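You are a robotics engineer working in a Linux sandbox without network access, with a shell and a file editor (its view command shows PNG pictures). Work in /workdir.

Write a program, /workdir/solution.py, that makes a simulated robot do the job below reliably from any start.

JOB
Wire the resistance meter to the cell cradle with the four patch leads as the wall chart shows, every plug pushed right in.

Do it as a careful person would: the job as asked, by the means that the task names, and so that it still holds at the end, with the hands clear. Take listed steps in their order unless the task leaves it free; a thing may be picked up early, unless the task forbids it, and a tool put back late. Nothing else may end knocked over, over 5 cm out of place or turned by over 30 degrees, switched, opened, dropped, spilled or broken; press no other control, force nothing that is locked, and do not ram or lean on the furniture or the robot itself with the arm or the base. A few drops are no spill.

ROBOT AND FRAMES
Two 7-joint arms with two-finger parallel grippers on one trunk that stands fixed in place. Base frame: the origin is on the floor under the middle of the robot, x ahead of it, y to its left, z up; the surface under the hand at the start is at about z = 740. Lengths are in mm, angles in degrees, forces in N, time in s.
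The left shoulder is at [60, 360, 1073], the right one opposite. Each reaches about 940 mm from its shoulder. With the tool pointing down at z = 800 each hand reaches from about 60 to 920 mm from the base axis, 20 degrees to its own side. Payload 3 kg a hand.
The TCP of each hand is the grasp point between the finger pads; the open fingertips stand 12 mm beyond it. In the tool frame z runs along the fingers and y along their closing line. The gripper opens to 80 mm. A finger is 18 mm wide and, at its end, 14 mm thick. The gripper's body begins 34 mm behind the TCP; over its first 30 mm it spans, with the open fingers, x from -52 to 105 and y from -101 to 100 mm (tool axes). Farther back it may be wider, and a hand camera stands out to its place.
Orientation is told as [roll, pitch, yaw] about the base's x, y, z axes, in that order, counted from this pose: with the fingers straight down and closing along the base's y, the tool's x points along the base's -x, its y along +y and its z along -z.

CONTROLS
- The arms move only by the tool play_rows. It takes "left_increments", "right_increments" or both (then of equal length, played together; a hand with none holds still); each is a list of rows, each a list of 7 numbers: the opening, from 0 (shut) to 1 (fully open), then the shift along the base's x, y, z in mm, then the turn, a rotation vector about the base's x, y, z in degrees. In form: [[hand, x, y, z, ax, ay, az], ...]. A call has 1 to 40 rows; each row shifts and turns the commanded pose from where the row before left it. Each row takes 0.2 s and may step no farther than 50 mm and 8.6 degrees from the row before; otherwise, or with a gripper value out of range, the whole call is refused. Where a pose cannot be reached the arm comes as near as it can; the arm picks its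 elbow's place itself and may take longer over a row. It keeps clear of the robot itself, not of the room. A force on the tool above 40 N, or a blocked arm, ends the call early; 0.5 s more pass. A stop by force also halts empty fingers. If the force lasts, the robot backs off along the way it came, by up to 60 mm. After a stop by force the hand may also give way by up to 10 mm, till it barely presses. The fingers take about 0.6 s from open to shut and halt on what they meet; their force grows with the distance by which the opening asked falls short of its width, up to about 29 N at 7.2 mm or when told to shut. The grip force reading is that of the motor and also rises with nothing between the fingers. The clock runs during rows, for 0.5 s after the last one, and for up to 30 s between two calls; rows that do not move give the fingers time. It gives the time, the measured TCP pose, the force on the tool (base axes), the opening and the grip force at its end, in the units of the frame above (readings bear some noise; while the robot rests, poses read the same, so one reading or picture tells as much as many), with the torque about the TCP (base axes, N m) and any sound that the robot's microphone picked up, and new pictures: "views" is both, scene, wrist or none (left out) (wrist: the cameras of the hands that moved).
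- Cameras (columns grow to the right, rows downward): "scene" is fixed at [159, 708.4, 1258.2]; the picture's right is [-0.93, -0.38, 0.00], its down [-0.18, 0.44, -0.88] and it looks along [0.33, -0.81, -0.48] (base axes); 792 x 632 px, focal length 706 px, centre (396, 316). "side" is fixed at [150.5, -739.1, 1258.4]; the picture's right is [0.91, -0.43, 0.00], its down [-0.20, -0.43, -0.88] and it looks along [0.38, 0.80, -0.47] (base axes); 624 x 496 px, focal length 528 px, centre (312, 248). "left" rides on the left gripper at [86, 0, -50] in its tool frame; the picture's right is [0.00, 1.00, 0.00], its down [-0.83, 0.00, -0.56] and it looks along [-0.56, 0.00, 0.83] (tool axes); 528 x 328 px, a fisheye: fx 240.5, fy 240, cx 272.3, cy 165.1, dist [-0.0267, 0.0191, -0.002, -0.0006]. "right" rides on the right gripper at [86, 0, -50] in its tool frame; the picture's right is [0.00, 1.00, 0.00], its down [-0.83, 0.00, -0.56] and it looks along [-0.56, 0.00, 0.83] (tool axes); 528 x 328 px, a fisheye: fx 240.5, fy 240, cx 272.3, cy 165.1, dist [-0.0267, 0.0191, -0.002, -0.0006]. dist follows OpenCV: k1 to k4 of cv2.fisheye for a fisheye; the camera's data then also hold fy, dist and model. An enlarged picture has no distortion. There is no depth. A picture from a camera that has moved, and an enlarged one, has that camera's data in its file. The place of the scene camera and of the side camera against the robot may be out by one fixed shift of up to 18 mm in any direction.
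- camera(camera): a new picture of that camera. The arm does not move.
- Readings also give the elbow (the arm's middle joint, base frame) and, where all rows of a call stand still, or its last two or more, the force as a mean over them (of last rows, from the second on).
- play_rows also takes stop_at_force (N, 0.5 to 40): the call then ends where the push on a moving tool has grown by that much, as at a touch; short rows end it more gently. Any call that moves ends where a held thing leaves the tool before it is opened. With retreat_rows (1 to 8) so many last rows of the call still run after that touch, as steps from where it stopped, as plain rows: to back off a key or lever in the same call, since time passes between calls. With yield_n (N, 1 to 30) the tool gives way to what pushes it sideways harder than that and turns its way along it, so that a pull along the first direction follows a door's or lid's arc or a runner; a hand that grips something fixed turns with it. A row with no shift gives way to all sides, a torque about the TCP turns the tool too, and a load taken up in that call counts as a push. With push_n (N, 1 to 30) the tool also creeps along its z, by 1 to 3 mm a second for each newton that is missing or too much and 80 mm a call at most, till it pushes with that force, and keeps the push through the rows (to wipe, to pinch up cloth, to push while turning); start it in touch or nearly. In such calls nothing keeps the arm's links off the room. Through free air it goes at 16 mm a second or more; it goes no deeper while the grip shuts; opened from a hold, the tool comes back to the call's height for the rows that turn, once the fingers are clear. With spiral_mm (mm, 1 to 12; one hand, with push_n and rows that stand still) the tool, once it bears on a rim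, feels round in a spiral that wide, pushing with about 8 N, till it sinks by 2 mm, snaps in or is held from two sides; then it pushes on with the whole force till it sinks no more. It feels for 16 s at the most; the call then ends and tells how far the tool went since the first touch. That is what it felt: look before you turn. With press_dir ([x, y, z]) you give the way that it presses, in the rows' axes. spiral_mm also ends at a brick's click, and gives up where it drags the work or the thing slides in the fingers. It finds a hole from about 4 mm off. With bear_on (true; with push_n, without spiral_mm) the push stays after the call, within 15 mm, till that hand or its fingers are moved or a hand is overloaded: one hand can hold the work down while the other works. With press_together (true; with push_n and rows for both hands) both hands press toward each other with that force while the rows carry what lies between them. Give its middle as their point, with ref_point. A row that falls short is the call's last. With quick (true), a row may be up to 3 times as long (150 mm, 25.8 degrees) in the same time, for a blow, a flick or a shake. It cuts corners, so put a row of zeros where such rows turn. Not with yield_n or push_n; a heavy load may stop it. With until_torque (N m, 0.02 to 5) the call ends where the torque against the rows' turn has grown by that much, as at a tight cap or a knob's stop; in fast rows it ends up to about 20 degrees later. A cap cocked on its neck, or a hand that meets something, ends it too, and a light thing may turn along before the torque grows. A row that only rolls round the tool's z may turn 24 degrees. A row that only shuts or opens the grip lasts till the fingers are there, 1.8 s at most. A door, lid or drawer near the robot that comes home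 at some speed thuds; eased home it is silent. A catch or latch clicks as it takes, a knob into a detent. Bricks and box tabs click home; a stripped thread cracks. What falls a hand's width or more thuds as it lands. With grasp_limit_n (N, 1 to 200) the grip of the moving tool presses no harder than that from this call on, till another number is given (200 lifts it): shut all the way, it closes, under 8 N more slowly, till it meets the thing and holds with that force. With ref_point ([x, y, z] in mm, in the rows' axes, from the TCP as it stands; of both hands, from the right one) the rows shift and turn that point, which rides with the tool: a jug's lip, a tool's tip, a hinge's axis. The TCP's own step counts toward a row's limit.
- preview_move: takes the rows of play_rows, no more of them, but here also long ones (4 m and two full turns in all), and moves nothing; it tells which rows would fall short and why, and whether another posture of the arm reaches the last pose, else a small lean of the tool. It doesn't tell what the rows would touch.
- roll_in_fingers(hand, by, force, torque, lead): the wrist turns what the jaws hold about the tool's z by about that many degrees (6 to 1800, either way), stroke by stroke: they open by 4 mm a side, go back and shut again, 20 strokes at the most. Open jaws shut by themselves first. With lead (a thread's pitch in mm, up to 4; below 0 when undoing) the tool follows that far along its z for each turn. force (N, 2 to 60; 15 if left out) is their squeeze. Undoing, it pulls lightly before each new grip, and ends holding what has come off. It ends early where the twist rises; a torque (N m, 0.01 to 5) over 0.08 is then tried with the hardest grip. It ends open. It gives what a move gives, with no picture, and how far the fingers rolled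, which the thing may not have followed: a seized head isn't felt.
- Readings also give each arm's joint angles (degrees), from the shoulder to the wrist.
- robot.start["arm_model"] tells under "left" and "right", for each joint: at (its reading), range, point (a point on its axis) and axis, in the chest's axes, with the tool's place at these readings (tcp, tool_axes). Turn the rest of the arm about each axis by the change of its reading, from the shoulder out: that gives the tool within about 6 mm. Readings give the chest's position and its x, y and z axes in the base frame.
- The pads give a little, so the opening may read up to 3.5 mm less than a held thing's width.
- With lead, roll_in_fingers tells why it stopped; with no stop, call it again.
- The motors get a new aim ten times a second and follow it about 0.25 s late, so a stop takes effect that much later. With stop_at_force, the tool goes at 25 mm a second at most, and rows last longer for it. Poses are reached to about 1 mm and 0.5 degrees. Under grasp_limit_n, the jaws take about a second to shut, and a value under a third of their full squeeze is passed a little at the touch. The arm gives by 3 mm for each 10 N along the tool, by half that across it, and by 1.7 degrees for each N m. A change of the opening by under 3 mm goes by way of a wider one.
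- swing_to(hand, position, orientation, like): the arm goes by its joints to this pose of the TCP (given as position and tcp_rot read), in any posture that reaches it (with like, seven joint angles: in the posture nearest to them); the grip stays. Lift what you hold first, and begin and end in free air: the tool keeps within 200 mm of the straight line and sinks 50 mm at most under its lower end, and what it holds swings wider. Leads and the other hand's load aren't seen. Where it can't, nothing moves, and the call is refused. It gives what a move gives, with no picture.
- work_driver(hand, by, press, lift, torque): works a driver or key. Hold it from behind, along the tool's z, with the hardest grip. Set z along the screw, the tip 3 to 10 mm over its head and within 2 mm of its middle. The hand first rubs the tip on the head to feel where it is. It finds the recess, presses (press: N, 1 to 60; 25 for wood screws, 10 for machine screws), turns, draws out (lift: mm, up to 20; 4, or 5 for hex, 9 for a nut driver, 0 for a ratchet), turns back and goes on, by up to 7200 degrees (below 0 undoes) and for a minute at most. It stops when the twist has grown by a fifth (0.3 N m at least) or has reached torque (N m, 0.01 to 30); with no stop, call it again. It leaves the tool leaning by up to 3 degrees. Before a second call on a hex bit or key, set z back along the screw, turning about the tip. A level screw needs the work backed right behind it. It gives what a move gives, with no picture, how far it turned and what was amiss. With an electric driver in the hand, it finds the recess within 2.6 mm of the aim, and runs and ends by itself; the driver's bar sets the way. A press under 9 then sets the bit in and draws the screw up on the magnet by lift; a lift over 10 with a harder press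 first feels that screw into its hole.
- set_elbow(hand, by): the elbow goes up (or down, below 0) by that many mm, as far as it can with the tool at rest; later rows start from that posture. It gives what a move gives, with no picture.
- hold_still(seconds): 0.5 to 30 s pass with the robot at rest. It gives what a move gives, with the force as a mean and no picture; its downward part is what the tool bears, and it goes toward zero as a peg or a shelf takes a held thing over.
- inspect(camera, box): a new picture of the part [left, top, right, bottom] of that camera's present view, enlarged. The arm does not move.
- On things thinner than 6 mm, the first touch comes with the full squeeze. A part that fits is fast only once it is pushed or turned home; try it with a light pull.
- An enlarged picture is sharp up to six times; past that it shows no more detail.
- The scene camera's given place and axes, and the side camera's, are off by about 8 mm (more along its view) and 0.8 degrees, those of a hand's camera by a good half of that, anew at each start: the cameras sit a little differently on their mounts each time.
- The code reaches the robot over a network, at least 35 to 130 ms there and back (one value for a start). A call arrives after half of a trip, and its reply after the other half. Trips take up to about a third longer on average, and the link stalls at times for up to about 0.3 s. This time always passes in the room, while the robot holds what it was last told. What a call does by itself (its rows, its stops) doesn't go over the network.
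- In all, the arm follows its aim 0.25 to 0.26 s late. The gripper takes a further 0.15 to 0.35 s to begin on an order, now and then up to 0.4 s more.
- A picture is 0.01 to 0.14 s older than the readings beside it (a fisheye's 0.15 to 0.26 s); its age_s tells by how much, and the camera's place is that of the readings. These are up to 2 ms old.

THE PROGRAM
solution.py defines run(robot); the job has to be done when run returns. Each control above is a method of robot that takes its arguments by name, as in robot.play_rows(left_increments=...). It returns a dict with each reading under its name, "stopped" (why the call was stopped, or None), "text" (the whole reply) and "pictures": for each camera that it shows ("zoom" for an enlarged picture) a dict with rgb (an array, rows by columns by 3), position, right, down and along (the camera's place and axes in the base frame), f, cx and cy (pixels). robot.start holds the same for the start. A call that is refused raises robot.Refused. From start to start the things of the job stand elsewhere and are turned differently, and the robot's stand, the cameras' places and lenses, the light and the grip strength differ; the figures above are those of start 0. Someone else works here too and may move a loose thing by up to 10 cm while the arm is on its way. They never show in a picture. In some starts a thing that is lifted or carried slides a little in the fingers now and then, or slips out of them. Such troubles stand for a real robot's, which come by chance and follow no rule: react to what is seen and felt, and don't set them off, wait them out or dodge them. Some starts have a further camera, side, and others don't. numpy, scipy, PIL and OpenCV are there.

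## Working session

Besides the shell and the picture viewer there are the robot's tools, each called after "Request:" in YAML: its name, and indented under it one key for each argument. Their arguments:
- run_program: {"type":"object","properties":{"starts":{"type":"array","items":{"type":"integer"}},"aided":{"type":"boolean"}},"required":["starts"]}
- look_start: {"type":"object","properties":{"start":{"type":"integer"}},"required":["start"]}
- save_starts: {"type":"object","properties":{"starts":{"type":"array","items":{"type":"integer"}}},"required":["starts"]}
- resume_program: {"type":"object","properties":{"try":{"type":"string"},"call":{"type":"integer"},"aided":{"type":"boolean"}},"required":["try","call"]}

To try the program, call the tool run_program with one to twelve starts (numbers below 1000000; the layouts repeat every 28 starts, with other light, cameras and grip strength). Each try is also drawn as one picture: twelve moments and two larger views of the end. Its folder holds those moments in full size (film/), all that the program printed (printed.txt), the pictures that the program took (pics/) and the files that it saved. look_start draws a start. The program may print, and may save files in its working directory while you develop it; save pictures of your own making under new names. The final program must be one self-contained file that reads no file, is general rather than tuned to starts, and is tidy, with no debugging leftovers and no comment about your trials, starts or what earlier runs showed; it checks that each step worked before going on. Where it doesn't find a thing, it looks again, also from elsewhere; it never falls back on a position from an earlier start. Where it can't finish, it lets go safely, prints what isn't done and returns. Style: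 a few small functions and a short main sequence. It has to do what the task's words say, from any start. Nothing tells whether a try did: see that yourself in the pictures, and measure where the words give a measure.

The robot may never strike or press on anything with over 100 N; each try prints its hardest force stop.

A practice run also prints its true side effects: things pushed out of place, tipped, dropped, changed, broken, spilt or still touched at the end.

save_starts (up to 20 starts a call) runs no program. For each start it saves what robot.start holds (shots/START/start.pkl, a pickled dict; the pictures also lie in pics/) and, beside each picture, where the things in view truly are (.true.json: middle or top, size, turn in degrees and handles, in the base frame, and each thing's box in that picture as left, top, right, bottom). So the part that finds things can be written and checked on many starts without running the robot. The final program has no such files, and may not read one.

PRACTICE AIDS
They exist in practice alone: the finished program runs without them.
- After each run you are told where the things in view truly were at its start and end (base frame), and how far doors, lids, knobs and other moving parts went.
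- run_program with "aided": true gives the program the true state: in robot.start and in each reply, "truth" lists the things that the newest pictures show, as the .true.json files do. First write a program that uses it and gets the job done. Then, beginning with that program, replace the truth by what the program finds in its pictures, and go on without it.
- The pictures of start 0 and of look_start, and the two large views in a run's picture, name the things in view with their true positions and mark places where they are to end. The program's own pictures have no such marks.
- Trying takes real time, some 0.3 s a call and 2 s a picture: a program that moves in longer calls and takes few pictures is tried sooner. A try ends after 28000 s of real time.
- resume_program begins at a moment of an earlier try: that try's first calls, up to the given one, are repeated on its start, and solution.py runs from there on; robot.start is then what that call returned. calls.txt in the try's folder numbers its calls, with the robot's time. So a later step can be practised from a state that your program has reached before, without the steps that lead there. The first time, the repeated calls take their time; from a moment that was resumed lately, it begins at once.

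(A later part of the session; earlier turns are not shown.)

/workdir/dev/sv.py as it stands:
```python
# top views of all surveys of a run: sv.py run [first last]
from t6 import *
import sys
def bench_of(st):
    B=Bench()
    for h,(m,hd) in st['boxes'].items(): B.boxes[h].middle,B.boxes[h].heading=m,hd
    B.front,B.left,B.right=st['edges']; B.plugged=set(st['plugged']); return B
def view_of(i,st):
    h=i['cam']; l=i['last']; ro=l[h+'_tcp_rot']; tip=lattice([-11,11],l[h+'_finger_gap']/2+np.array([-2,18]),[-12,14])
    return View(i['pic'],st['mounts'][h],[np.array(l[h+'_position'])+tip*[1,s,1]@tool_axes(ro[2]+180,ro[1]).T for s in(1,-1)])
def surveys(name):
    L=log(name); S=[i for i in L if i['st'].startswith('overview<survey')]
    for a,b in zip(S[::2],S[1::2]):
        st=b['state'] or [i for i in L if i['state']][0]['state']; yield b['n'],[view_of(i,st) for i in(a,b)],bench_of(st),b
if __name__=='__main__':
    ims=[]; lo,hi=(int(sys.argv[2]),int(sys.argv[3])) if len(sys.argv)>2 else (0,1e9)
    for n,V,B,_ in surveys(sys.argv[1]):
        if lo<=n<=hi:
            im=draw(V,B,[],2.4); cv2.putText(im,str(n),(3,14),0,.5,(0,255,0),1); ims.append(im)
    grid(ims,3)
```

```bash
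cd /workdir/dev; cat p3_see.py
```

```text
# -------------------------------------------------------- bench and leads

CHROMA = {"red": (0.63, 0.03), "yellow": (0.18, 0.64), "blue": (-0.16, -0.39)}
PLUG_HEIGHT = TABLE + 6
PIN_LENGTH, PLUG_LENGTH, CABLE_LENGTH = 16.0, 40.0, 460.0
PLUG_SHAPE = ([-40.1, -40.0, -31.0, -28.0, 0.0], [1.9, 2.7, 3.3, 5.9, 5.9])
MAP_CORNER, MAP_SIZE = np.array([100, -700]), (800, 1400)


def paint(chart, corners, value):
    """Fill the hull of some places on a map of the bench, one cell a mm."""
    cells = np.round(np.asarray(corners)[:, :2] - MAP_CORNER)[:, ::-1].astype(np.int32)
    cv2.fillConvexPoly(chart, cv2.convexHull(np.ascontiguousarray(cells)), value)


def look_up(chart, points):
    cells = np.clip(points[..., :2] - MAP_CORNER, 0, np.subtract(MAP_SIZE, 1)).round().astype(int)
    return chart[cells[..., 0], cells[..., 1]]


class Bench:
    """What is known of the bench: the boxes, the free table top, the plugs set in."""

    def __init__(self):
        self.boxes = {"left": Box("meter", 115, 0, [-1, -1, -1]), "right": Box("cradle", 78, 35, [1, 0, -0.5])}
        self.front, self.left, self.right = 0.0, 700.0, -700.0
        self.plugged = set()
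        self.missed, self.shifted = [], []  # the grasps that failed and the holds used since a plug last went in
        self.snagged = set()  # the leads that would not come along

    def learn_edges(self, left_view, right_view):
        """Find the table's front and left edges, and where the pink parts tray begins."""
        white = cv2.blur(whitened(left_view), (3, 3))
        plain = (white.min(-1) > 0.6) & (white.min(-1) > 0.87 * white.max(-1))
        x, y = np.mgrid[150:450, 50:560]
        table = left_view.sample(np.dstack([x, y, np.full(x.shape, TABLE)]), plain.astype(np.uint8))
        table = cv2.morphologyEx(table, cv2.MORPH_CLOSE, np.ones((31, 9))) > 0
        self.front = np.median([x[~column, 0].max(initial=150) for column in table.T[:250]])
        self.left = np.median([y[0, 200:][~row].min(initial=560) for row in table[-80:, 200:]])
        red, green, blue = cv2.blur(whitened(right_view), (3, 3)).transpose(2, 0, 1)
        pink = (red > 1.35 * green) & (blue > 1.08 * green) & (green > 0.2)
        tray = largest_patch(cv2.morphologyEx(pink.astype(np.uint8), cv2.MORPH_OPEN, np.ones((5, 5))))
        if len(tray) > 300:
            self.right = right_view.on_level(tray, TABLE)[:, 1].max() + 4

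    def holds(self, points, margin=0.0):
        """Whether points are over the free table top."""
        x, y = points[..., 0], points[..., 1]
        back = self.boxes["left"].middle[0] + BOX_DEPTH - 10
        return (x > self.front + margin) & (x < back) & (y < self.left - margin) & (y > self.right + margin)

    def socket(self, hand, colour):
        """How far to the left of its box's middle a lead's socket is."""
        return SOCKET_PLACES[WIRING[colour][hand]]

    def open_sockets(self, hand):
        return np.array(sorted((self.socket(hand, c) for c in WIRING if (hand, c) not in self.plugged), reverse=True))

    def heights(self, margin, coming=None):
        """A map of how high things stand, with a margin all round; as if the coming lead were in."""
        chart = np.zeros(MAP_SIZE, np.float32)
        paint(chart, lattice([100, 900], [-700, self.right]), TABLE + 58)
        meter, cradle = self.boxes.values()
        paint(chart, meter.at([98, 98, 125, 125], [130, -380, -380, 130]), TABLE + 25)
        plugged = self.plugged | {(hand, coming) for hand in self.boxes if coming}
        if coming:
            loop = [box.at([0, -260], self.socket(hand, coming) + 10 * SIDE[hand]) for hand, box in self.boxes.items()]
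            paint(chart, np.concatenate(loop), TABLE + 8)
        for hand, colour in plugged:
            place = self.socket(hand, colour)
            paint(chart, self.boxes[hand].at([0, 0, -45, -45], place + np.array([7, -7, -7, 7])), SOCKET_HEIGHT + 7)
        for box in (meter, cradle):
            paint(chart, box.outline(2), box.top)
        paint(chart, cradle.at([28, 28, 72, 72], [62, -62, -62, 62]), TABLE + 112)
        return cv2.dilate(chart, np.ones((2 * margin + 1,) * 2)) + margin

    def open_top(self, view):
        """The pixels of a view that show the table's top or what lies loose on it."""
        places = view.on_level(np.indices(view.rgb.shape[1::-1]).T, TABLE + 2)
        seen = self.holds(places, 4).astype(np.uint8)
        solids = [np.r_[box.outline(2), box.outline(2, box.top + 1)] for box in self.boxes.values()]
        solids.append(self.boxes["right"].at(*lattice([28, 72], [-62, 62]).T, TABLE + 112))
        for hand, colour in self.plugged:
            inward, aside, up = lattice([0, -45], [-8, 8], [-8, 8]).T
            solids.append(self.boxes[hand].at(inward, self.socket(hand, colour) + aside) + up[:, None] * UP)
        for solid in solids + view.fingertips:
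            if ((solid - view.origin) @ view.axes[:, 2]).min() > 5:
                cv2.fillConvexPoly(seen, cv2.convexHull(view.pixel(solid).round().astype(np.int32)), 0)
        return seen


def colour_masks(view):
    """For each lead, how surely each pixel has its colour; below zero on shiny pins."""
    white = whitened(view)
    chroma, light = white[..., :2] - white[..., 1:], white.max(-1)
    per_mm = view.focal / (view.origin[2] - PLUG_HEIGHT)

    def without_streaks(width):
        return cv2.morphologyEx(light, cv2.MORPH_OPEN, np.ones((int(width * per_mm) | 1,) * 2))

    grey = np.abs(chroma).max(-1) < 0.05 + 0.1 * light
    masks = {"black": np.clip((0.52 - without_streaks(6)) / 0.2, 0, 1) * grey * (light < 0.62)}
    for colour, (a, b) in CHROMA.items():
        along, aside = (chroma @ [[a, -b], [b, a]] / (a * a + b * b)).transpose(2, 0, 1)
        masks[colour] = np.clip((along - 0.22) / 0.4, 0, 1) * (np.abs(aside) < 0.45 * along)
    shine = np.clip((light - without_streaks(7) - 0.1) / 0.25, 0, 1) * (light > 0.62) * (white.min(-1) > 0.7 * light)
    return {colour: np.float32(mask - 0.5 * shine) for colour, mask in masks.items()}


def plug_scores(view, mask, guesses, seated=False):
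    """How well a level plug, lying or in a socket, fits the mask at each guess (x, y of its front, heading)."""
    along, aside = lattice(np.arange(-43.5, -10 if seated else 14), np.arange(-9.5, 10)).T
    inside = np.clip(np.interp(along, *PLUG_SHAPE) - np.abs(aside) + 0.5, 0, 1) * (along < 0)
    pin = (along > 0) & (np.abs(aside) < 2)
    weights = (inside - 0.7 * (1 - inside) * (along < 5) - 3 * pin) / inside.sum()
    height = SOCKET_HEIGHT if seated else PLUG_HEIGHT
    turn = np.exp(1j * np.radians(guesses[:, 2:]))
    flat = guesses[:, :1] + 1j * guesses[:, 1:2] + turn * (along + 1j * aside)
    return view.sample(np.dstack([flat.real, flat.imag, np.full(flat.shape, height)]), mask) @ weights


def on_plug(pose, back):
    """The point on a lying plug's axis that far behind the barrel's front."""
    return np.r_[pose[:2], PLUG_HEIGHT] - back * towards(pose[2])


def match_plug(view, mask, guesses):
    """The best plug pose starting from the guesses, and its score."""
    for size in (2.0, 1.0, 1.0, 0.5, 0.25, 0.0):
        scores = plug_scores(view, mask, guesses)
        best = guesses[scores.argmax()]
        guesses = best + size * lattice([-1, 0, 1], [-1, 0, 1], [-4, -2, 0, 2, 4])
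    return best, scores.max()


def find_plugs(view, mask):
    """All plugs in a lead's mask, as (pose, score)."""
    pixel_size = (view.origin[2] - PLUG_HEIGHT) / view.focal
    thick = cv2.GaussianBlur(mask, (0, 0), 3.5 / pixel_size)
    found = []
    for _ in range(5):
        row, column = np.unravel_index(thick.argmax(), thick.shape)
        if thick[row, column] < 0.55:
            break
        cv2.circle(thick, (int(column), int(row)), int(24 / pixel_size), 0, -1)
        spot = view.on_level([column, row], PLUG_HEIGHT)
        guesses = np.array([[*(spot + ahead * towards(heading))[:2], heading]
                            for heading in range(-180, 180, 10) for ahead in range(4, 25, 4)])
        first = match_plug(view, mask, guesses)
        second = match_plug(view, mask, guesses[np.abs(wrap(guesses[:, 2] - first[0][2])) > 120])
        pose, score = max(first, second, key=lambda plug: plug[1])
        if score > 0.65:
            found.append((pose, score))
    return found


def cheapest_way(cost, first, last):
    """The cells of the cheapest way between two cells of a cost map."""
    number = np.arange(cost.size).reshape(cost.shape)
    pairs = [(number[1:], number[:-1], 1), (number[:, 1:], number[:, :-1], 1),
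             (number[1:, 1:], number[:-1, :-1], 1.41), (number[1:, :-1], number[:-1, 1:], 1.41)]
    one, other, length = (np.concatenate([np.broadcast_to(pair[i], pair[0].shape).ravel() for pair in pairs])
                          for i in range(3))
    graph = coo_matrix((length * (cost.flat[one] + cost.flat[other]), (one, other)), (cost.size,) * 2)
    _, before = dijkstra(graph, False, number[tuple(last)], return_predecessors=True)
    way = [number[tuple(first)]]
    while before[way[-1]] >= 0:
        way.append(before[way[-1]])
    return np.column_stack(np.unravel_index(way, cost.shape))


def lengths_along(points):
    return np.r_[0, np.linalg.norm(np.diff(points, axis=0), axis=1).cumsum()][:len(points)]


class Lead:
    """A lead as seen: its loose plugs by the hand they are for, and its cable from left to right."""

    def __init__(self, colour, ends, plugs, cable, covered):
        self.colour, self.ends, self.plugs, self.cable, self.covered = colour, ends, plugs, cable, covered

    def lies_under(self, other):
        return self.covered[other.colour] > max(other.covered[self.colour], 0.15)

    def body(self):
        """Points along the lead: x, y, the radius and how far it stands above the table."""
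        parts = [np.c_[self.cable[:, :2], np.full(len(self.cable), 2.0), self.cable[:, 2] + 2 - TABLE]]
        for pose in self.plugs.values():
            for back in range(-16, 41, 2):
                radius = 6 if 0 <= back <= 28 else 3
                parts.append([[*on_plug(pose, back)[:2], radius, radius + 6]])
        return np.concatenate(parts)


class Sight:
    """The leads as some views show them."""

    def __init__(self, views, bench):
        self.bench, self.views = bench, views
        self.seen = [bench.open_top(view) for view in views]
        self.masks = [colour_masks(view) for view in views]
        x, y = np.mgrid[bench.front - 40:bench.boxes["left"].middle[0] + 110:2, -560:600:2]
        self.grid = np.dstack([x, y, np.full(x.shape, TABLE + 2)])
        distances = [np.where(view.sample(self.grid, seen), np.linalg.norm(self.grid - view.origin, axis=-1), np.inf)
                     for view, seen in zip(views, self.seen)]
        self.hidden, nearest = np.isinf(distances).all(0), np.argmin(distances, axis=0)
        self.from_above = {colour: ~self.hidden * nearest.choose([view.sample(self.grid, masks[colour])
                           for view, masks in zip(views, self.masks)]) for colour in WIRING}

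    def plugs(self, colour):
        """The poses of a lead's loose plugs, the surest first."""
        found = [plug for view, masks, seen in zip(self.views, self.masks, self.seen)
                 for plug in find_plugs(view, masks[colour] * seen)]
        poses = []
        for pose, _ in sorted(found, key=lambda plug: -plug[1]):
            if all(np.linalg.norm(on_plug(pose, 14) - on_plug(other, 14)) > 20 for other in poses):
                poses.append(pose)
        return poses

    def nearest_first(self, point):
        """The views with their masks, by their distance from a point."""
        return sorted(zip(self.views, self.masks), key=lambda pair: np.linalg.norm(pair[0].origin - point))

    def sticks_out(self, hand, colour):
        """How far a plug in its socket stands from being right in; None if there is none."""
        box, place = self.bench.boxes[hand], self.bench.socket(hand, colour)
        outs, asides, turns = lattice(np.arange(-6, 18, 0.5), np.arange(-4, 5), [-5, 0, 5]).T
        guesses = np.c_[box.at(-outs, place + asides)[:, :2], box.heading + turns]
        for view, masks in self.nearest_first(box.middle):
            scores = plug_scores(view, masks[colour], guesses, seated=True)
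            if scores.max() > 0.35:
                return outs[scores.argmax()]
        return None

    def cable(self, colour, first, last):
        """The course of a cable between two places, straight where it is hidden; and how much each lead covers it."""
        own, some = self.from_above[colour], np.max(list(self.from_above.values()), axis=0)
        cost = np.minimum(np.interp(own, [0.15, 0.4, 0.8], [30, 3, 1]), np.interp(some, [0.15, 0.5], [30, 5]))
        ends = np.clip((np.array([first, last]) - self.grid[0, 0])[:, :2] / 2, 0, np.subtract(own.shape, 1))
        way = tuple(cheapest_way(np.where(self.hidden, 4, cost), *ends.round().astype(int)).T)
        covered = {other: np.maximum((mask - own)[way] - 0.3, 0).sum() for other, mask in self.from_above.items()}
        return cv2.blur(self.grid[way], (1, 7), borderType=cv2.BORDER_REPLICATE), covered

    def lead(self, colour):
        """A lead with as many of its loose plugs as are to be seen, and its cable if all are."""
        ends = [hand for hand in SIDE if (hand, colour) not in self.bench.plugged]
        poses = sorted(self.plugs(colour)[:len(ends)], key=lambda pose: -pose[1])
        if len(poses) < len(ends):
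            return Lead(colour, ends, {nearer_hand(pose): pose for pose in poses}, np.zeros((0, 3)), dict.fromkeys(WIRING, 0))
        plugs = dict(zip(ends, poses))
        tails = [on_plug(plugs[hand], PLUG_LENGTH) if hand in plugs
                 else box.at(-PLUG_LENGTH, self.bench.socket(hand, colour)) for hand, box in self.bench.boxes.items()]
        cable, covered = self.cable(colour, *(self.at_height(tail, TABLE + 2) for tail in tails))
        rises = [np.interp(away, [0, 25] if hand in plugs else [30, 190], [tail[2], TABLE + 2])
                 for hand, tail, away in zip(SIDE, tails, (lengths_along(cable), lengths_along(cable[::-1])[::-1]))]
        return Lead(colour, ends, plugs, np.array([*map(self.at_height, cable, np.max(rises, axis=0))]), covered)

    def at_height(self, point, height):
        """The place at this height that lies on the same line of sight as the point."""
        eye = self.nearest_first(point)[0][0].origin
        return eye + (point - eye) * (height - eye[2]) / (point[2] - eye[2])
```

```bash
cd /workdir/dev; cat p4_plan.py; cat build.sh; cat pics.py; ls /workdir/runs/028_start38 /workdir/runs/028_start38/pics
```

```text
# ---------------------------------------------------------------- planning

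LEAN, GRIP_BACK, OPENING = 34.0, 20.0, 20.0
THICK, THIN = 12.0, 4.0  # the width of a barrel, and of a pin or a cable
HAND_BLOCKS = (  # x, y and z spans in the tool's frame
    ((-26, 26), (-102, 102), (-50, -34)), ((-32, 32), (-102, 102), (-105, -50)),
    ((-52, -26), (-45, 45), (-105, -34)), ((26, 106), (-25, 25), (-100, -36)),
    ((-50, 50), (-50, 50), (-220, -105)), ((-40, 40), (50, 92), (-165, -105)),
    ((-10, 10), (-40, 40), (-34, -8)), ((-9, 9), (-25, 25), (-8, 12)),
)
HAND = np.concatenate([lattice(*(np.linspace(a, b, int(b - a) // 12 + 2) for a, b in block))
                       for block in HAND_BLOCKS])
# The hand's way in laying a hanging lead down: how far from the plug and how high, in lengths of lead.
LAYING = np.array([[0.08, 0.9], [0.3, 0.82], [0.6, 0.66], [0.8, 0.45], [0.94, 0.21], [1.01, 0.0]])


def hand_fits(pose, heights):
    points = pose[:3] + HAND @ tool_axes(*pose[3:]).T
    return bool((points[:, 2] > look_up(heights, points)).all())


def above(pose, height):
    return pose + [0, 0, height, 0, 0]


def from_shoulder(pose, side):
    """The wrist's place as seen from the shoulder."""
    return pose[:3] - 210 * tool_axes(*pose[3:])[:, 2] - [60, 360 * side, 1073]


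def off_shoulder(pose):
    """The pose, moved ahead if it is too close to a shoulder for the arm to fold."""
    least = np.interp(pose[2], [815, 900], [np.interp(pose[4], [0, LEAN], [305, 245]), 310])
    ahead, aside, up = from_shoulder(pose, np.sign(pose[1]))
    return pose + [max(np.sqrt(max(least ** 2 - aside ** 2 - up ** 2, 0)) - ahead, 0), 0, 0, 0, 0]


def in_range(pose, hand):
    return -45 < SIDE[hand] * pose[3] < 165 and np.linalg.norm(from_shoulder(pose, SIDE[hand])) < 760


def route(start, goal, bench):
    """Poses that lead from start to the goal or over it, no higher than needed to clear everything."""
    heights = bench.heights(10)
    for level in (TABLE, TABLE + 90, TABLE + 150):
        first, last = (np.r_[pose[:2], max(pose[2], level), pose[3:]] for pose in (start, goal))
        change = last - first
        count = int(max(np.linalg.norm(change[:3]) / 38, np.hypot(*change[3:]) / 7.8)) + 2
        way = [off_shoulder(pose) for pose in np.linspace(first, last, count)]
        if all(hand_fits(pose, heights) for pose in way[1:]):
            break
    return way


def grasp_pose(point, heading, lean, gap):
    """The pose in which the fingertips end that far above the table."""
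    tips = 12 * np.cos(np.radians(lean)) + 9 * abs(np.sin(np.radians(lean)))
    return np.r_[point[:2], TABLE + tips + gap, heading, lean]


def finger_room(pose, others, half_width=OPENING / 2 + 14):
    """How far the fingertips stay from the other leads as they close."""
    offset = others[:, :2] - pose[:2]
    along = np.abs(offset @ towards(pose[3])[:2]) - 9
    across = np.abs(offset @ towards(pose[3] + 90)[:2]) - half_width
    return (np.hypot(np.maximum(along, 0), np.maximum(across, 0)) - others[:, 2]).min(initial=100)


def caught_at(lead, box):
    """How far behind the box's face a cable passes its feet, and the hand on whose side that is."""
    offset = lead.cable - box.middle
    inward, leftward = offset @ towards(box.heading), offset @ towards(box.heading + 90)
    depths = {hand: inward[(np.abs(side * leftward - BOX_HALF_WIDTH + 6) < 3) & (inward < BOX_DEPTH)].max(initial=-100)
              for hand, side in SIDE.items()}
    return max(depths.values()), max(depths, key=depths.get)


class Hold:
    """A way to take hold of a lead, that far along it from the plug that is to be moved."""

    def __init__(self, colour, hand, pose, width, plug=None, length=0.0, turned=0.0):
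        self.colour, self.hand, self.pose, self.width = colour, hand, pose, width
        self.plug, self.length, self.turned, self.opening = plug, length, turned, OPENING

    def kind(self):
        return self.colour, self.hand, self.width, self.length > PLUG_LENGTH

    def swept(self, distance):
        """This hold, made that much nearer to the robot: the far finger sweeps the plug along as it closes."""
        hold, across = copy(self), towards(self.pose[3] + 90)
        hold.pose = self.pose - np.r_[distance * np.sign(across[0]) * across, 0, 0]
        hold.opening = OPENING + 2 * distance
        return hold

    def room(self, others):
        return finger_room(self.pose, others, self.opening / 2 + 14)


class Planner:
    """Chooses grasps and places for one lead among the others.

    A step that it offers is the name of a method of Job with its arguments.
    """

    def __init__(self, bench, lead, leads):
        self.bench, self.lead = bench, lead
        self.others = np.concatenate([other.body() for other in leads if other is not lead])
        self.tall = self.others[self.others[:, 3] > 6]
        self.buried = any(len(other.ends) == 2 and lead.lies_under(other) for other in leads)
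        self.heights = bench.heights(4)

    def usable(self, pose, hand, heights):
        raised = above(pose, 45)
        return (in_range(pose, hand) and SIDE[hand] * pose[1] > -130 and off_shoulder(raised)[0] < raised[0] + 10
                and self.bench.holds(pose, 3) and hand_fits(pose, heights))

    def fitted(self, hold, heights):
        """The hold, swept no farther than is needed for the hand to clear the boxes; None if it cannot."""
        holds = map(hold.swept, (0, 6, 12, 20, 28) if hold.width == THICK else (0,))
        return next((hold for hold in holds if self.usable(hold.pose, hold.hand, heights)), None)

    def untried(self, hold):
        return all(np.abs(hold.pose - pose)[[0, 1, 3, 4]].max() > 6 for pose in self.bench.missed)

    def plugging_hold(self, end, plug, heights):
        """The hold from which a lying plug can be pushed into its socket, or None."""
        if plug is None:
            return None
        pose = grasp_pose(on_plug(plug, GRIP_BACK), wrap(plug[2], 60 * SIDE[end]), LEAN, 1.2)
        return self.fitted(Hold(self.lead.colour, end, pose, THICK, plug), heights)

    def in_reach(self, heights):
        """The holds for plugging in, by the end, as far as the hand has room for them."""
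        holds = {end: self.plugging_hold(end, self.lead.plugs.get(end), heights) for end in self.lead.ends}
        return {end: hold for end, hold in holds.items() if hold}

    def holds_at(self, point, direction, width, heights):
        """The holds that close across the lead at a point."""
        hand = nearer_hand(point)
        turned = 180 * (abs(wrap(direction - 70 * SIDE[hand])) > 90)
        leans, gap = ((15, 30, 0, -15), 1.2) if width == THICK else ((0, 15, -15), 0.2)
        poses = [grasp_pose(point, wrap(direction + turned, 60 * SIDE[hand]), lean, gap) for lean in leans]
        holds = [self.fitted(Hold(self.lead.colour, hand, pose, width, turned=turned), heights) for pose in poses]
        return sorted(filter(None, holds), key=lambda hold: hold.opening)

    def plug_holds(self, end, width, heights):
        """Holds on a plug's barrel or its pin; the fingertips stay above cables that lie beside it."""
        plug = self.lead.plugs.get(end)
        for back in () if plug is None else (13, 5, 22) if width == THICK else (-10,):
            for hold in self.holds_at(on_plug(plug, back), plug[2], width, heights):
                if hold.room(self.tall) > 1 and finger_room(hold.pose, self.others, 2) > 0:
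                    hold.pose = hold.pose if hold.room(self.others) > 2 else above(hold.pose, 2)
                    hold.plug, hold.length = plug, back
                    yield hold

    def cable_holds(self, end):
        cable = self.lead.cable[::SIDE[end]]
        lengths = PLUG_LENGTH + lengths_along(cable)
        for i in range(8, len(cable) - 8, 10):
            if lengths[i] < 400 and cable[i, 2] < TABLE + 4:
                for hold in self.holds_at(cable[i], heading_of(cable[i - 6] - cable[i + 6]), THIN, self.heights)[:1]:
                    hold.length = lengths[i]
                    if hold.room(self.others) > 3:
                        yield hold

    def holds(self, end):
        """The holds by which this plug can be moved: its barrel, the other plug's barrel, or its pin.

        A lead is not lifted whole from under a loose one, which it would carry off.
        """
        yield from self.plug_holds(end, THICK, self.heights)
        for hold in () if self.buried else self.plug_holds(OTHER[end], THICK, self.heights):
            hold.length, hold.turned = CABLE_LENGTH + 2 * PLUG_LENGTH - hold.length, 180 - hold.turned
            yield hold
        yield from self.plug_holds(end, THIN, self.heights)

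    def can_be_lifted(self, heights):
        return any(hold for end in self.lead.plugs for hold in self.plug_holds(end, THICK, heights))

    def tail(self, end):
        """Where the cable leaves this end's plug; None if that is not seen."""
        if end in self.lead.plugs:
            return on_plug(self.lead.plugs[end], PLUG_LENGTH)
        if end not in self.lead.ends:
            return self.bench.boxes[end].at(-PLUG_LENGTH - 30, self.bench.socket(end, self.lead.colour))
        return None

    def pull(self, end, points, length):
        """How far the other end is drawn along while a place that far from this plug goes by the points.

        Below zero, it is the slack that is left.
        """
        tail, free = self.tail(OTHER[end]), CABLE_LENGTH + PLUG_LENGTH - length
        if tail is None or free < 0:
            return 0.0
        return np.linalg.norm(np.array(points)[:, :3] - tail, axis=1).max() - 0.93 * free

    def laying_cost(self, end, hold, spot, way):
        """What speaks against laying a plug at a spot: leads close by, a drag, a bent cable, the table's edge."""
        exact, loose = hold.length < PLUG_LENGTH, OTHER[end] in self.lead.ends
        barrel, other, pull = on_plug(spot, GRIP_BACK), self.tail(OTHER[end]), self.pull(end, way, hold.length)
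        if pull > 0 and not loose:
            return np.inf
        natural = 90 * SIDE[end] if other is None or hold.length > CABLE_LENGTH else heading_of(barrel - other)
        grasp = np.r_[barrel, spot[2]]
        wants = [(grasp, self.others, 10, 6), (grasp, self.tall, 15, 3)] if exact else [
            (grasp, self.others, 30, 1.5), (grasp, self.tall, 40, 2), (way[-1], self.others, 12, 3), (way[-1], self.tall, 20, 3)]
        cost = sum(weight * max(room - finger_room(pose, things), 0) for pose, things, room, weight in wants)
        cost += max(0.6 * pull, -0.15 * pull * loose) + 0.4 * abs(wrap(spot[2] - natural))
        return cost + 0.03 * np.linalg.norm(way[-1][:2] - hold.pose[:2]) + 0.3 * abs(self.bench.front + 85 - spot[0])

    def laying(self, end, hold, stretch):
        """The hand's way that lifts this plug clear and lays it down in a free place, or None.

        High up, the hand tips forward so as to reach across.
        """
        side, bench, length = SIDE[end], self.bench, hold.length
        exact, choices = length < PLUG_LENGTH, []
        steps = [(length, 40 if exact else length + 35), (length, 0)]
        if length > 100:
            steps = [(40, min(length + 35, 520)), *(length * LAYING * [stretch, 1])]
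        for spot in lattice(np.arange(bench.front + (25 if exact else 65), bench.boxes[end].middle[0] - 50, 10),
                            side * np.arange(0, 440, 15), side * np.array([100, 90, 80, 60, 35, 10])):
            heading = wrap(spot[2] + hold.turned, 60 * SIDE[hold.hand])
            way = [np.r_[on_plug(spot, back)[:2], hold.pose[2] + up, heading, hold.pose[4] - max(up - 100, 0) / 9.5]
                   for back, up in steps]
            if bench.holds(on_plug(spot, -PIN_LENGTH), 20 if exact else 35) and bench.holds(way[-1], 25 if exact else 42):
                choices.append((self.laying_cost(end, hold, spot, way), spot, way))
        later, now = bench.heights(20 if exact else 30), bench.heights(10)
        for cost, spot, way in sorted(choices, key=lambda choice: choice[0]):
            if (cost < np.inf and in_range(way[0], hold.hand) and self.usable(way[-1], hold.hand, now)
                    and self.plugging_hold(end, spot, later)):
                return way
        return None

    def shifting(self, end, holds=None):
        """Steps that bring this plug to a free place."""
        fresh = (hold for hold in holds or self.holds(end) if self.bench.shifted.count(hold.kind()) < 2)
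        for hold in islice(filter(self.untried, fresh), 12):
            way = self.laying(end, hold, 1.0) or self.laying(end, hold, 0.9)
            if way:
                yield "shift_plug", hold, way

    def unhooking(self):
        """Steps that free the cable from behind or under a box's feet."""
        box = max(self.bench.boxes.values(), key=lambda box: caught_at(self.lead, box))
        depth, end = caught_at(self.lead, box)
        if depth > -10 if self.lead.colour in self.bench.snagged else depth > 7 and not self.bench.plugged:
            holds = (hold for hold in chain(self.holds(end), self.cable_holds(end)) if hold.length < 150)
            for _, hold, way in self.shifting(end, holds):
                if hold.hand == end:
                    yield "unhook", box, hold, way

    def plugging(self):
        """Steps towards plugging this lead in, once both ends can be taken; the end that drags the other least first."""
        def drag(end):
            before = self.bench.boxes[end].at(-110, self.bench.socket(end, self.lead.colour))
            return self.pull(end, [before], GRIP_BACK)

        holds = {end: hold for end, hold in self.in_reach(self.heights).items()
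                 if hold.room(self.others) > 0.5 and self.untried(hold)}
        shifts = [next(self.shifting(end), None) for end in self.lead.ends if end not in holds]
        yield from sorted(filter(None, shifts), key=lambda step: -step[1].length)
        if not shifts:
            yield "plug_in", holds[min(holds, key=drag)]
        if len(self.lead.ends) == 1:
            yield "unplug", OTHER[self.lead.ends[0]], self.lead.colour

    def nudging(self):
        """Steps that push a plug back by its pin, so that the one beside it comes free."""
        for plug in self.lead.plugs.values():
            crowded = finger_room(np.r_[on_plug(plug, GRIP_BACK), plug[2]], self.tall) < 2
            for aside in (12, -12) if crowded else ():
                for hold in self.holds_at(on_plug(plug, -36) + aside * towards(plug[2] + 90), plug[2], THIN, self.heights):
                    way = np.linspace(hold.pose, hold.pose - np.r_[54 * towards(plug[2]), 0, 0], 4) + [0, 0, 1.3, 0, 0]
                    rooms = [finger_room(place, self.tall, 16) for place in way] + [finger_room(way[0], self.others, 16)]
                    if min(rooms) > 0 and self.usable(way[-1], hold.hand, self.heights):
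                        yield "nudge", hold.hand, way

    def urgency(self, planners):
        """Sorts the leads: the one begun, then those that lie handy and leave the others so."""
        after = self.bench.heights(4, self.lead.colour)
        others = [other for other in planners if other is not self]
        cut_off = sum(other.can_be_lifted(self.heights) and not other.can_be_lifted(after) for other in others)
        covered = sum(len(other.in_reach(self.heights)) - len(other.in_reach(after)) for other in others)
        holds = self.in_reach(self.heights).values()
        handy = len(holds) + 0.6 * sum(hold.room(self.others) > 0.5 for hold in holds)
        return len(self.lead.ends), cut_off, 0.5 * covered - handy


def next_steps(bench, leads):
    """What could be done next, the best first."""
    planners = [Planner(bench, lead, leads) for lead in leads if lead.ends]
    planners = sorted(planners, key=lambda planner: planner.urgency(planners))
    for offer in (Planner.unhooking, Planner.plugging, Planner.nudging):
        for planner in planners:
            yield from offer(planner)
    for planner in planners:
        for end in planner.lead.ends:
            yield from planner.shifting(end, planner.cable_holds(end))
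#!/bin/bash
cd /workdir/dev; cat p1_core.py p2_box.py p3_see.py p4_plan.py p5_act.py > prog.py
if [ "$1" = final ]; then cp prog.py ../solution.py; else cat prog.py $1 rec.py > ../solution.py; fi
python3 -m pyflakes prog.py 2>/dev/null; python3 -c "import ast;ast.parse(open('../solution.py').read())"
# pics.py scale cols run:n,n run:n ... -> /tmp/m1.png
from sv import *
sc,cols=float(sys.argv[1]),int(sys.argv[2]); ims=[]
for a in sys.argv[3:]:
    run,ns=a.split(':'); L=log(run)
    for n in map(int,ns.split(',')):
        i=min(L,key=lambda i:abs(i['n']-n))
        im=cv2.resize(np.array(i['pic']['rgb']),None,fx=sc,fy=sc,interpolation=cv2.INTER_AREA); cv2.putText(im,str(i['n']),(3,14),0,.5,(0,255,0),1); ims.append(im)
grid(ims,cols)
/workdir/runs/028_start38:
calls.txt
film
film.png
log.pkl
log.txt
pics
printed.txt
solution.py

/workdir/runs/028_start38/pics:
310_zoom.json
310_zoom.png
311_zoom.json
311_zoom.png
315_zoom.json
315_zoom.png
324_zoom.json
324_zoom.png
336_zoom.json
336_zoom.png
337_zoom.json
337_zoom.png
352_zoom.json
352_zoom.png
353_zoom.json
353_zoom.png
366_zoom.json
366_zoom.png
367_zoom.json
367_zoom.png
371_zoom.json
371_zoom.png
379_zoom.json
379_zoom.png
399_zoom.json
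399_zoom.png
400_zoom.json
400_zoom.png
411_zoom.json
411_zoom.png
412_zoom.json
412_zoom.png
422_zoom.json
422_zoom.png
423_zoom.json
423_zoom.png
```

```bash
cd /workdir/dev; cat /workdir/runs/028_start38/printed.txt | cut -c1-250 | tail -50; sed -n 1,200p /workdir/runs/028_start38/log.txt | cut -c1-220 | sed -n 20,130p
```

```text
#17 t731 r [440.7,-167.1,794.5] h-0 l34 F[0,0,0] g10.7 q[9,17,16,146,-131,22,-29] e1350 plug_in  
#18 t736 r [466.3,-167.4,795.7] h-0 l32 F[-6,-1,1] g10.7 q[8,20,13,142,-126,18,-36] e1345 push_home<plug_in ['heard: snap'] STOP  it sank and bears again, or is held from two sides; the com
>> push cradle True -1.6
#19 t736 r [466.2,-167.4,795.6] h-0 l32 F[4,1,1] g10.7 q[8,20,13,142,-127,19,-36] e1344 withdraw<plug_in  
#20 t738 r [466.2,-167.4,795.6] h-0 l32 F[0,0,0] g19.6 q[8,20,13,142,-127,19,-36] e1344 grip<withdraw<plug_in  
#21 t740 r [438.7,-166.7,836.5] h-0 l32 F[1,0,1] g19.6 q[10,9,13,149,-119,16,-41] e1372 withdraw<plug_in  
#22 t748 r [394.2,-166.9,985.6] h-0 l0 F[0,-1,1] g19.6 q[16,-22,14,155,7,46,-155] e1396 withdraw<plug_in  
#23 t750 r [403.4,-200.3,1001.2] h-0 l14 F[0,0,0] g79.9 q[15,-31,13,164,1,34,-154] e1384 look_down<overview<survey  
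#24 t754 l [403.0,198.7,996.7] h-0 l14 F[0,-1,0] g80.1 q[37,-30,-12,163,-22,35,-138] e1387 look_down<overview<survey  
#25 pic left overview<survey
#26 pic right overview<survey
>> cell 0.9
>> outs {('right', 'blue'): np.float64(-1.5), ('left', 'red'): np.float64(-0.5), ('right', 'black'): np.float64(-3.5), ('right', 'yellow'): np.float64(-1.5), ('right', 'red'): np.float64(-1.5), ('left', 'yellow'): np.flo
== #26 unplug left blue
#27 t758 r [399.4,-610.7,951.7] h-60 l20 F[0,0,0] g79.9 q[-42,-15,4,162,-23,16,-136] e1400 work_with<take_plugged<unplug  
#28 t760 l [440.3,49.8,838.6] h0 l34 F[0,0,0] g19.5 q[26,15,13,140,-99,23,-48] e1358 travel<take_plugged<unplug  
#29 t763 l [466.3,50.7,799.3] h0 l34 F[0,0,1] g19.5 q[25,24,11,134,-107,24,-43] e1329 take_plugged<unplug<reseat  
#30 t765 l [465.9,52.3,794.6] h0 l34 F[0,0,1] g19.5 q[25,24,11,134,-108,24,-42] e1326 take_plugged<unplug<reseat  
#31 t766 l [465.5,51.9,794.6] h0 l34 F[0,-1,0] g10.7 q[25,24,11,134,-108,25,-43] e1328 grip<take_plugged<unplug  
#32 t768 l [425.6,52.2,794.2] h0 l34 F[0,0,0] g10.6 q[27,22,13,139,-108,27,-38] e1339 unplug<reseat  
== #32 let_go
#33 t776 l [331.7,200.0,803.7] h50 l34 F[0,0,0] g10.6 q[25,6,14,161,-74,38,-21] e1379 let_go<unplug<reseat  
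#34 t778 l [332.6,200.5,775.5] h50 l34 F[0,0,1] g10.6 q[25,13,13,158,-81,38,-14] e1362 put_down<let_go<unplug  
#35 t780 l [335.5,198.0,756.7] h50 l34 F[0,0,3] g10.6 q[26,18,12,156,-84,38,-11] e1349 put_down<let_go<unplug  STOP  F changed by as much as was asked; the commanded pose now l
#36 t782 l [335.5,198.0,756.7] h50 l34 F[0,0,0] g19.5 q[26,18,12,156,-84,38,-11] e1349 grip<put_down<let_go  
#37 t783 l [334.2,198.1,808.3] h50 l34 F[0,0,0] g19.5 q[25,6,14,161,-73,37,-23] e1380 put_down<let_go<unplug  
#38 t787 l [405.5,201.1,999.0] h0 l14 F[0,0,0] g80.1 q[42,-31,-18,162,-26,37,-135] e1386 look_down<overview<survey  
#39 t790 r [402.8,-202.3,1000.7] h-0 l14 F[0,0,0] g79.9 q[16,-31,12,164,-1,34,-153] e1383 look_down<overview<survey  
#40 pic left overview<survey
#41 pic right overview<survey
>> cell 0.9
>> outs {('right', 'blue'): np.float64(-1.5), ('left', 'red'): np.float64(-0.5), ('right', 'black'): np.float64(-3.5), ('right', 'yellow'): np.float64(-1.5), ('right', 'red'): np.float64(-1.5), ('left', 'yellow'): np.flo
== #41 press_again left black 3.5
#42 t795 r [397.8,-608.3,949.0] h-60 l20 F[2,1,0] g79.9 q[-40,-15,3,162,-24,16,-135] e1401 work_with<take_plugged<press_again  
#43 t798 l [438.6,15.7,835.4] h0 l34 F[0,-1,-1] g19.9 q[39,18,3,137,-93,22,-51] e1348 travel<take_plugged<press_again  
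#44 t801 l [464.2,15.2,795.2] h0 l34 F[-1,1,1] g19.9 q[40,26,0,130,-99,22,-45] e1323 take_plugged<press_again<reseat  
#45 t802 l [462.6,15.0,795.3] h0 l34 F[0,1,1] g19.9 q[40,26,0,131,-99,22,-45] e1324 take_plugged<press_again<reseat  
#46 t803 l [462.4,16.4,795.1] h0 l34 F[-1,3,1] g11.1 q[40,26,0,131,-99,22,-45] e1324 grip<take_plugged<press_again  
#47 t807 l [462.6,16.0,795.0] h0 l33 F[-22,9,3] g10.9 q[40,26,0,130,-97,21,-47] e1322 press_again<reseat  
>> push again 0.19785713657315737
#48 t808 l [462.6,16.2,795.1] h0 l33 F[-20,8,6] g10.9 q[40,26,0,130,-98,21,-46] e1322 withdraw<press_again<reseat  
#49 t810 l [462.1,16.8,795.7] h0 l33 F[0,0,0] g19.9 q[40,26,0,131,-98,21,-46] e1321 grip<withdraw<press_again  
#50 t813 l [445.2,14.3,835.1] h0 l34 F[0,0,0] g19.9 q[40,18,1,136,-92,22,-51] e1346 withdraw<press_again<reseat  
#51 t821 l [392.1,15.8,983.5] h0 l0 F[0,1,0] g19.9 q[18,-6,28,139,4,46,-137] e1395 withdraw<press_again<reseat  
#52 t824 l [406.4,199.5,1002.6] h-0 l14 F[0,0,0] g79.7 q[14,-31,14,163,1,34,-154] e1388 look_down<overview<survey  
#53 t827 r [402.3,-198.6,997.2] h0 l14 F[0,1,0] g79.9 q[17,-30,11,164,-1,33,-152] e1386 look_down<overview<survey  
#54 pic left overview<survey
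#55 pic right overview<survey
>> cell 1.0
>> outs {('right', 'blue'): np.float64(-1.0), ('left', 'red'): np.float64(-0.5), ('right', 'black'): np.float64(-3.0), ('right', 'yellow'): np.float64(-1.0), ('right', 'red'): np.float64(-1.0), ('left', 'yellow'): np.flo
== #55 plug_in hold(blue,left,[332, 194, 756, 49, 34],s=0,o20)
#56 t832 r [400.6,-609.5,949.6] h-60 l20 F[1,0,0] g79.9 q[-40,-14,2,161,-26,16,-134] e1398 work_with<take<plug_in  
#57 t835 l [332.6,196.8,810.9] h49 l34 F[0,0,-1] g59.8 q[-49,-32,105,169,-9,12,-66] e1331 travel<take<plug_in  
#58 pic left take<plug_in
#59 t838 l [335.3,193.5,771.7] h57 l34 F[0,0,0] g20.0 q[-65,-36,122,163,-5,12,-60] e1306 take<plug_in  
#60 t839 l [335.2,191.2,770.7] h57 l34 F[0,0,0] g20.0 q[-65,-36,122,163,-5,12,-60] e1306 take<plug_in  
#61 t842 l [335.9,191.4,756.6] h57 l34 F[0,0,0] g20.0 q[-69,-38,126,162,-4,10,-59] e1293 take<plug_in  
#62 t843 l [335.9,191.2,756.7] h57 l34 F[0,0,0] g11.5 q[-69,-38,126,162,-4,10,-59] e1291 grip<take<plug_in  
#63 t844 l [335.8,191.3,756.6] h57 l34 F[0,0,1] g11.0 q[-69,-38,126,162,-4,10,-59] e1291 grip<take<plug_in  
#64 t847 l [336.8,189.8,799.1] h57 l34 F[0,0,0] g11.0 q[-56,-33,112,164,-4,17,-63] e1321 carry<plug_in  
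#65 t854 l [375.9,52.0,830.3] h0 l34 F[0,0,0] g11.0 q[-58,-38,110,157,-28,-12,-88] e1301 travel<carry<plug_in  
#66 pic left plug_in
#67 t858 l [444.4,54.2,829.1] h0 l34 F[0,0,0] g11.0 q[-74,-39,116,149,-33,-13,-92] e1293 plug_in  
#68 t860 l [444.6,52.2,793.0] h0 l34 F[0,0,0] g11.0 q[-78,-46,121,147,-31,-18,-88] e1264 plug_in  
#69 t861 l [441.0,51.4,795.4] h0 l34 F[0,0,0] g11.0 q[-77,-46,121,147,-31,-17,-88] e1261 plug_in  
#70 t873 l [455.3,53.0,801.6] h-1 l32 F[-8,0,0] g11.0 q[-83,-41,123,145,-36,-14,-90] e1282 push_home<plug_in  STOP  it sank and bears again, or is held from two sides; the com
>> push meter False 10.8
#71 t876 l [455.8,53.0,802.0] h-1 l31 F[-23,4,3] g11.0 q[-85,-40,124,145,-38,-14,-91] e1286 push_home<plug_in  
#72 t877 l [455.7,53.0,801.7] h-2 l31 F[-18,4,3] g11.0 q[-84,-40,123,145,-38,-14,-90] e1284 withdraw<plug_in  
#73 t880 l [455.6,53.0,801.7] h-2 l31 F[0,0,0] g19.7 q[-84,-41,123,145,-37,-14,-90] e1286 grip<withdraw<plug_in  
#74 t882 l [437.8,53.1,842.7] h-1 l32 F[1,0,0] g19.7 q[-75,-33,115,150,-39,-9,-91] e1320 withdraw<plug_in  
#75 t890 l [381.6,52.5,990.4] h0 l0 F[-1,0,1] g19.7 q[-95,15,139,144,-13,48,-126] e1395 withdraw<plug_in  
== #75 press_again left blue 3
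#76 t892 l [437.0,49.4,831.6] h0 l34 F[0,0,0] g19.7 q[-75,-39,112,142,-71,-11,-56] e1298 travel<take_plugged<press_again  
#77 t895 l [462.7,50.8,793.8] h0 l34 F[0,0,0] g19.6 q[-79,-53,115,137,-65,-20,-56] e1236 take_plugged<press_again<plug_in  
#78 t896 l [462.8,50.7,794.9] h0 l34 F[0,0,0] g19.6 q[-79,-52,114,137,-65,-20,-56] e1239 take_plugged<press_again<plug_in  
#79 t897 l [462.7,50.7,794.9] h1 l34 F[0,0,0] g0.0 q[-78,-54,114,138,-64,-22,-56] e1232 grip<take_plugged<press_again  
>> the fingers missed the blue plug in the meter
== #79 let_go
#80 t898 l [462.7,50.8,794.8] h1 l34 F[0,0,0] g20.1 q[-78,-54,114,138,-64,-22,-56] e1232 grip<let_go  
#81 t900 l [463.1,51.3,843.3] h1 l34 F[0,1,0] g20.1 q[-81,-35,115,140,-74,-8,-58] e1312 let_go  
#82 t903 l [402.2,203.3,999.7] h0 l14 F[-1,1,0] g80.1 q[-104,46,128,160,-55,53,-115] e1329 look_down<overview<survey  
#83 t908 l [401.9,203.8,999.5] h0 l14 F[0,0,1] g80.1 q[37,-31,-12,164,-21,36,-138] e1386 untwist<look_down<overview  
#84 t912 r [406.0,-199.3,1000.4] h0 l14 F[0,1,0] g79.9 q[17,-30,10,163,-3,34,-151] e1388 look_down<overview<survey  
#85 pic left overview<survey
#86 pic right overview<survey
>> cell 1.0
>> outs {('right', 'blue'): np.float64(-1.0), ('left', 'red'): np.float64(-0.5), ('right', 'black'): np.float64(-3.0), ('right', 'yellow'): np.float64(-1.0), ('right', 'red'): np.float64(-1.5), ('left', 'yellow'): np.flo
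== #86 press_again left blue 5.5
#87 t917 r [400.7,-612.5,951.8] h-60 l20 F[0,1,0] g79.9 q[-38,-15,0,161,-26,17,-134] e1398 work_with<take_plugged<press_again  
#88 t920 l [435.4,53.0,833.8] h0 l34 F[0,0,0] g19.4 q[23,16,15,141,-101,24,-47] e1356 travel<take_plugged<press_again  
#89 t923 l [461.1,52.9,794.3] h0 l34 F[0,0,0] g19.4 q[23,24,14,135,-108,25,-42] e1330 take_plugged<press_again<reseat  
#90 t924 l [459.9,51.1,795.3] h0 l34 F[0,0,0] g19.4 q[23,24,14,135,-108,25,-42] e1329 take_plugged<press_again<reseat  
#91 t925 l [459.9,51.2,795.3] h0 l34 F[0,0,0] g0.1 q[23,24,14,135,-108,25,-42] e1329 grip<take_plugged<press_again  
>> the fingers missed the blue plug in the meter
== #91 let_go
#92 t926 l [459.9,51.2,795.2] h0 l34 F[0,0,0] g20.0 q[23,24,14,135,-108,25,-42] e1329 grip<let_go  
#93 t928 l [460.0,51.1,845.0] h0 l34 F[0,0,0] g20.0 q[22,16,14,138,-98,23,-52] e1356 let_go  
#94 t931 l [405.6,199.8,998.8] h0 l14 F[0,1,0] g79.6 q[33,-30,-8,163,-18,34,-141] e1391 look_down<overview<survey  
#95 t935 r [405.9,-201.6,1000.6] h0 l14 F[0,0,0] g79.9 q[18,-30,10,163,-3,34,-152] e1386 look_down<overview<survey  
#96 pic left overview<survey
#97 pic right overview<survey
>> cell 1.0
>> outs {('right', 'blue'): np.float64(-1.5), ('left', 'red'): np.float64(-0.5), ('right', 'black'): np.float64(-3.0), ('right', 'yellow'): np.float64(-1.0), ('right', 'red'): np.float64(-1.0), ('left', 'yellow'): np.flo
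== #97 press_again left blue 17.5
#98 t940 r [400.8,-607.0,949.6] h-60 l20 F[1,1,0] g79.9 q[-38,-15,1,162,-27,16,-132] e1399 work_with<take_plugged<press_again  
#99 t943 l [427.0,47.9,834.2] h0 l34 F[0,0,0] g20.3 q[18,16,21,142,-101,26,-46] e1354 travel<take_plugged<press_again  
#100 t946 l [445.3,54.5,796.6] h0 l34 F[0,0,0] g20.3 q[16,24,22,138,-108,28,-43] e1332 take_plugged<press_again<reseat  
#101 t947 l [448.6,51.1,795.7] h0 l34 F[0,0,0] g20.3 q[16,24,22,137,-108,28,-43] e1330 take_plugged<press_again<reseat  
#102 t948 l [448.6,51.2,795.7] h-0 l34 F[0,0,0] g0.0 q[16,24,22,137,-108,28,-43] e1329 grip<take_plugged<press_again  
>> the fingers missed the blue plug in the meter
```

```bash
cd /workdir/dev; python3 pics.py 0.7 3 028_start38:24,40,55,60,68,87,98 && echo ok
```

```text
ok
```

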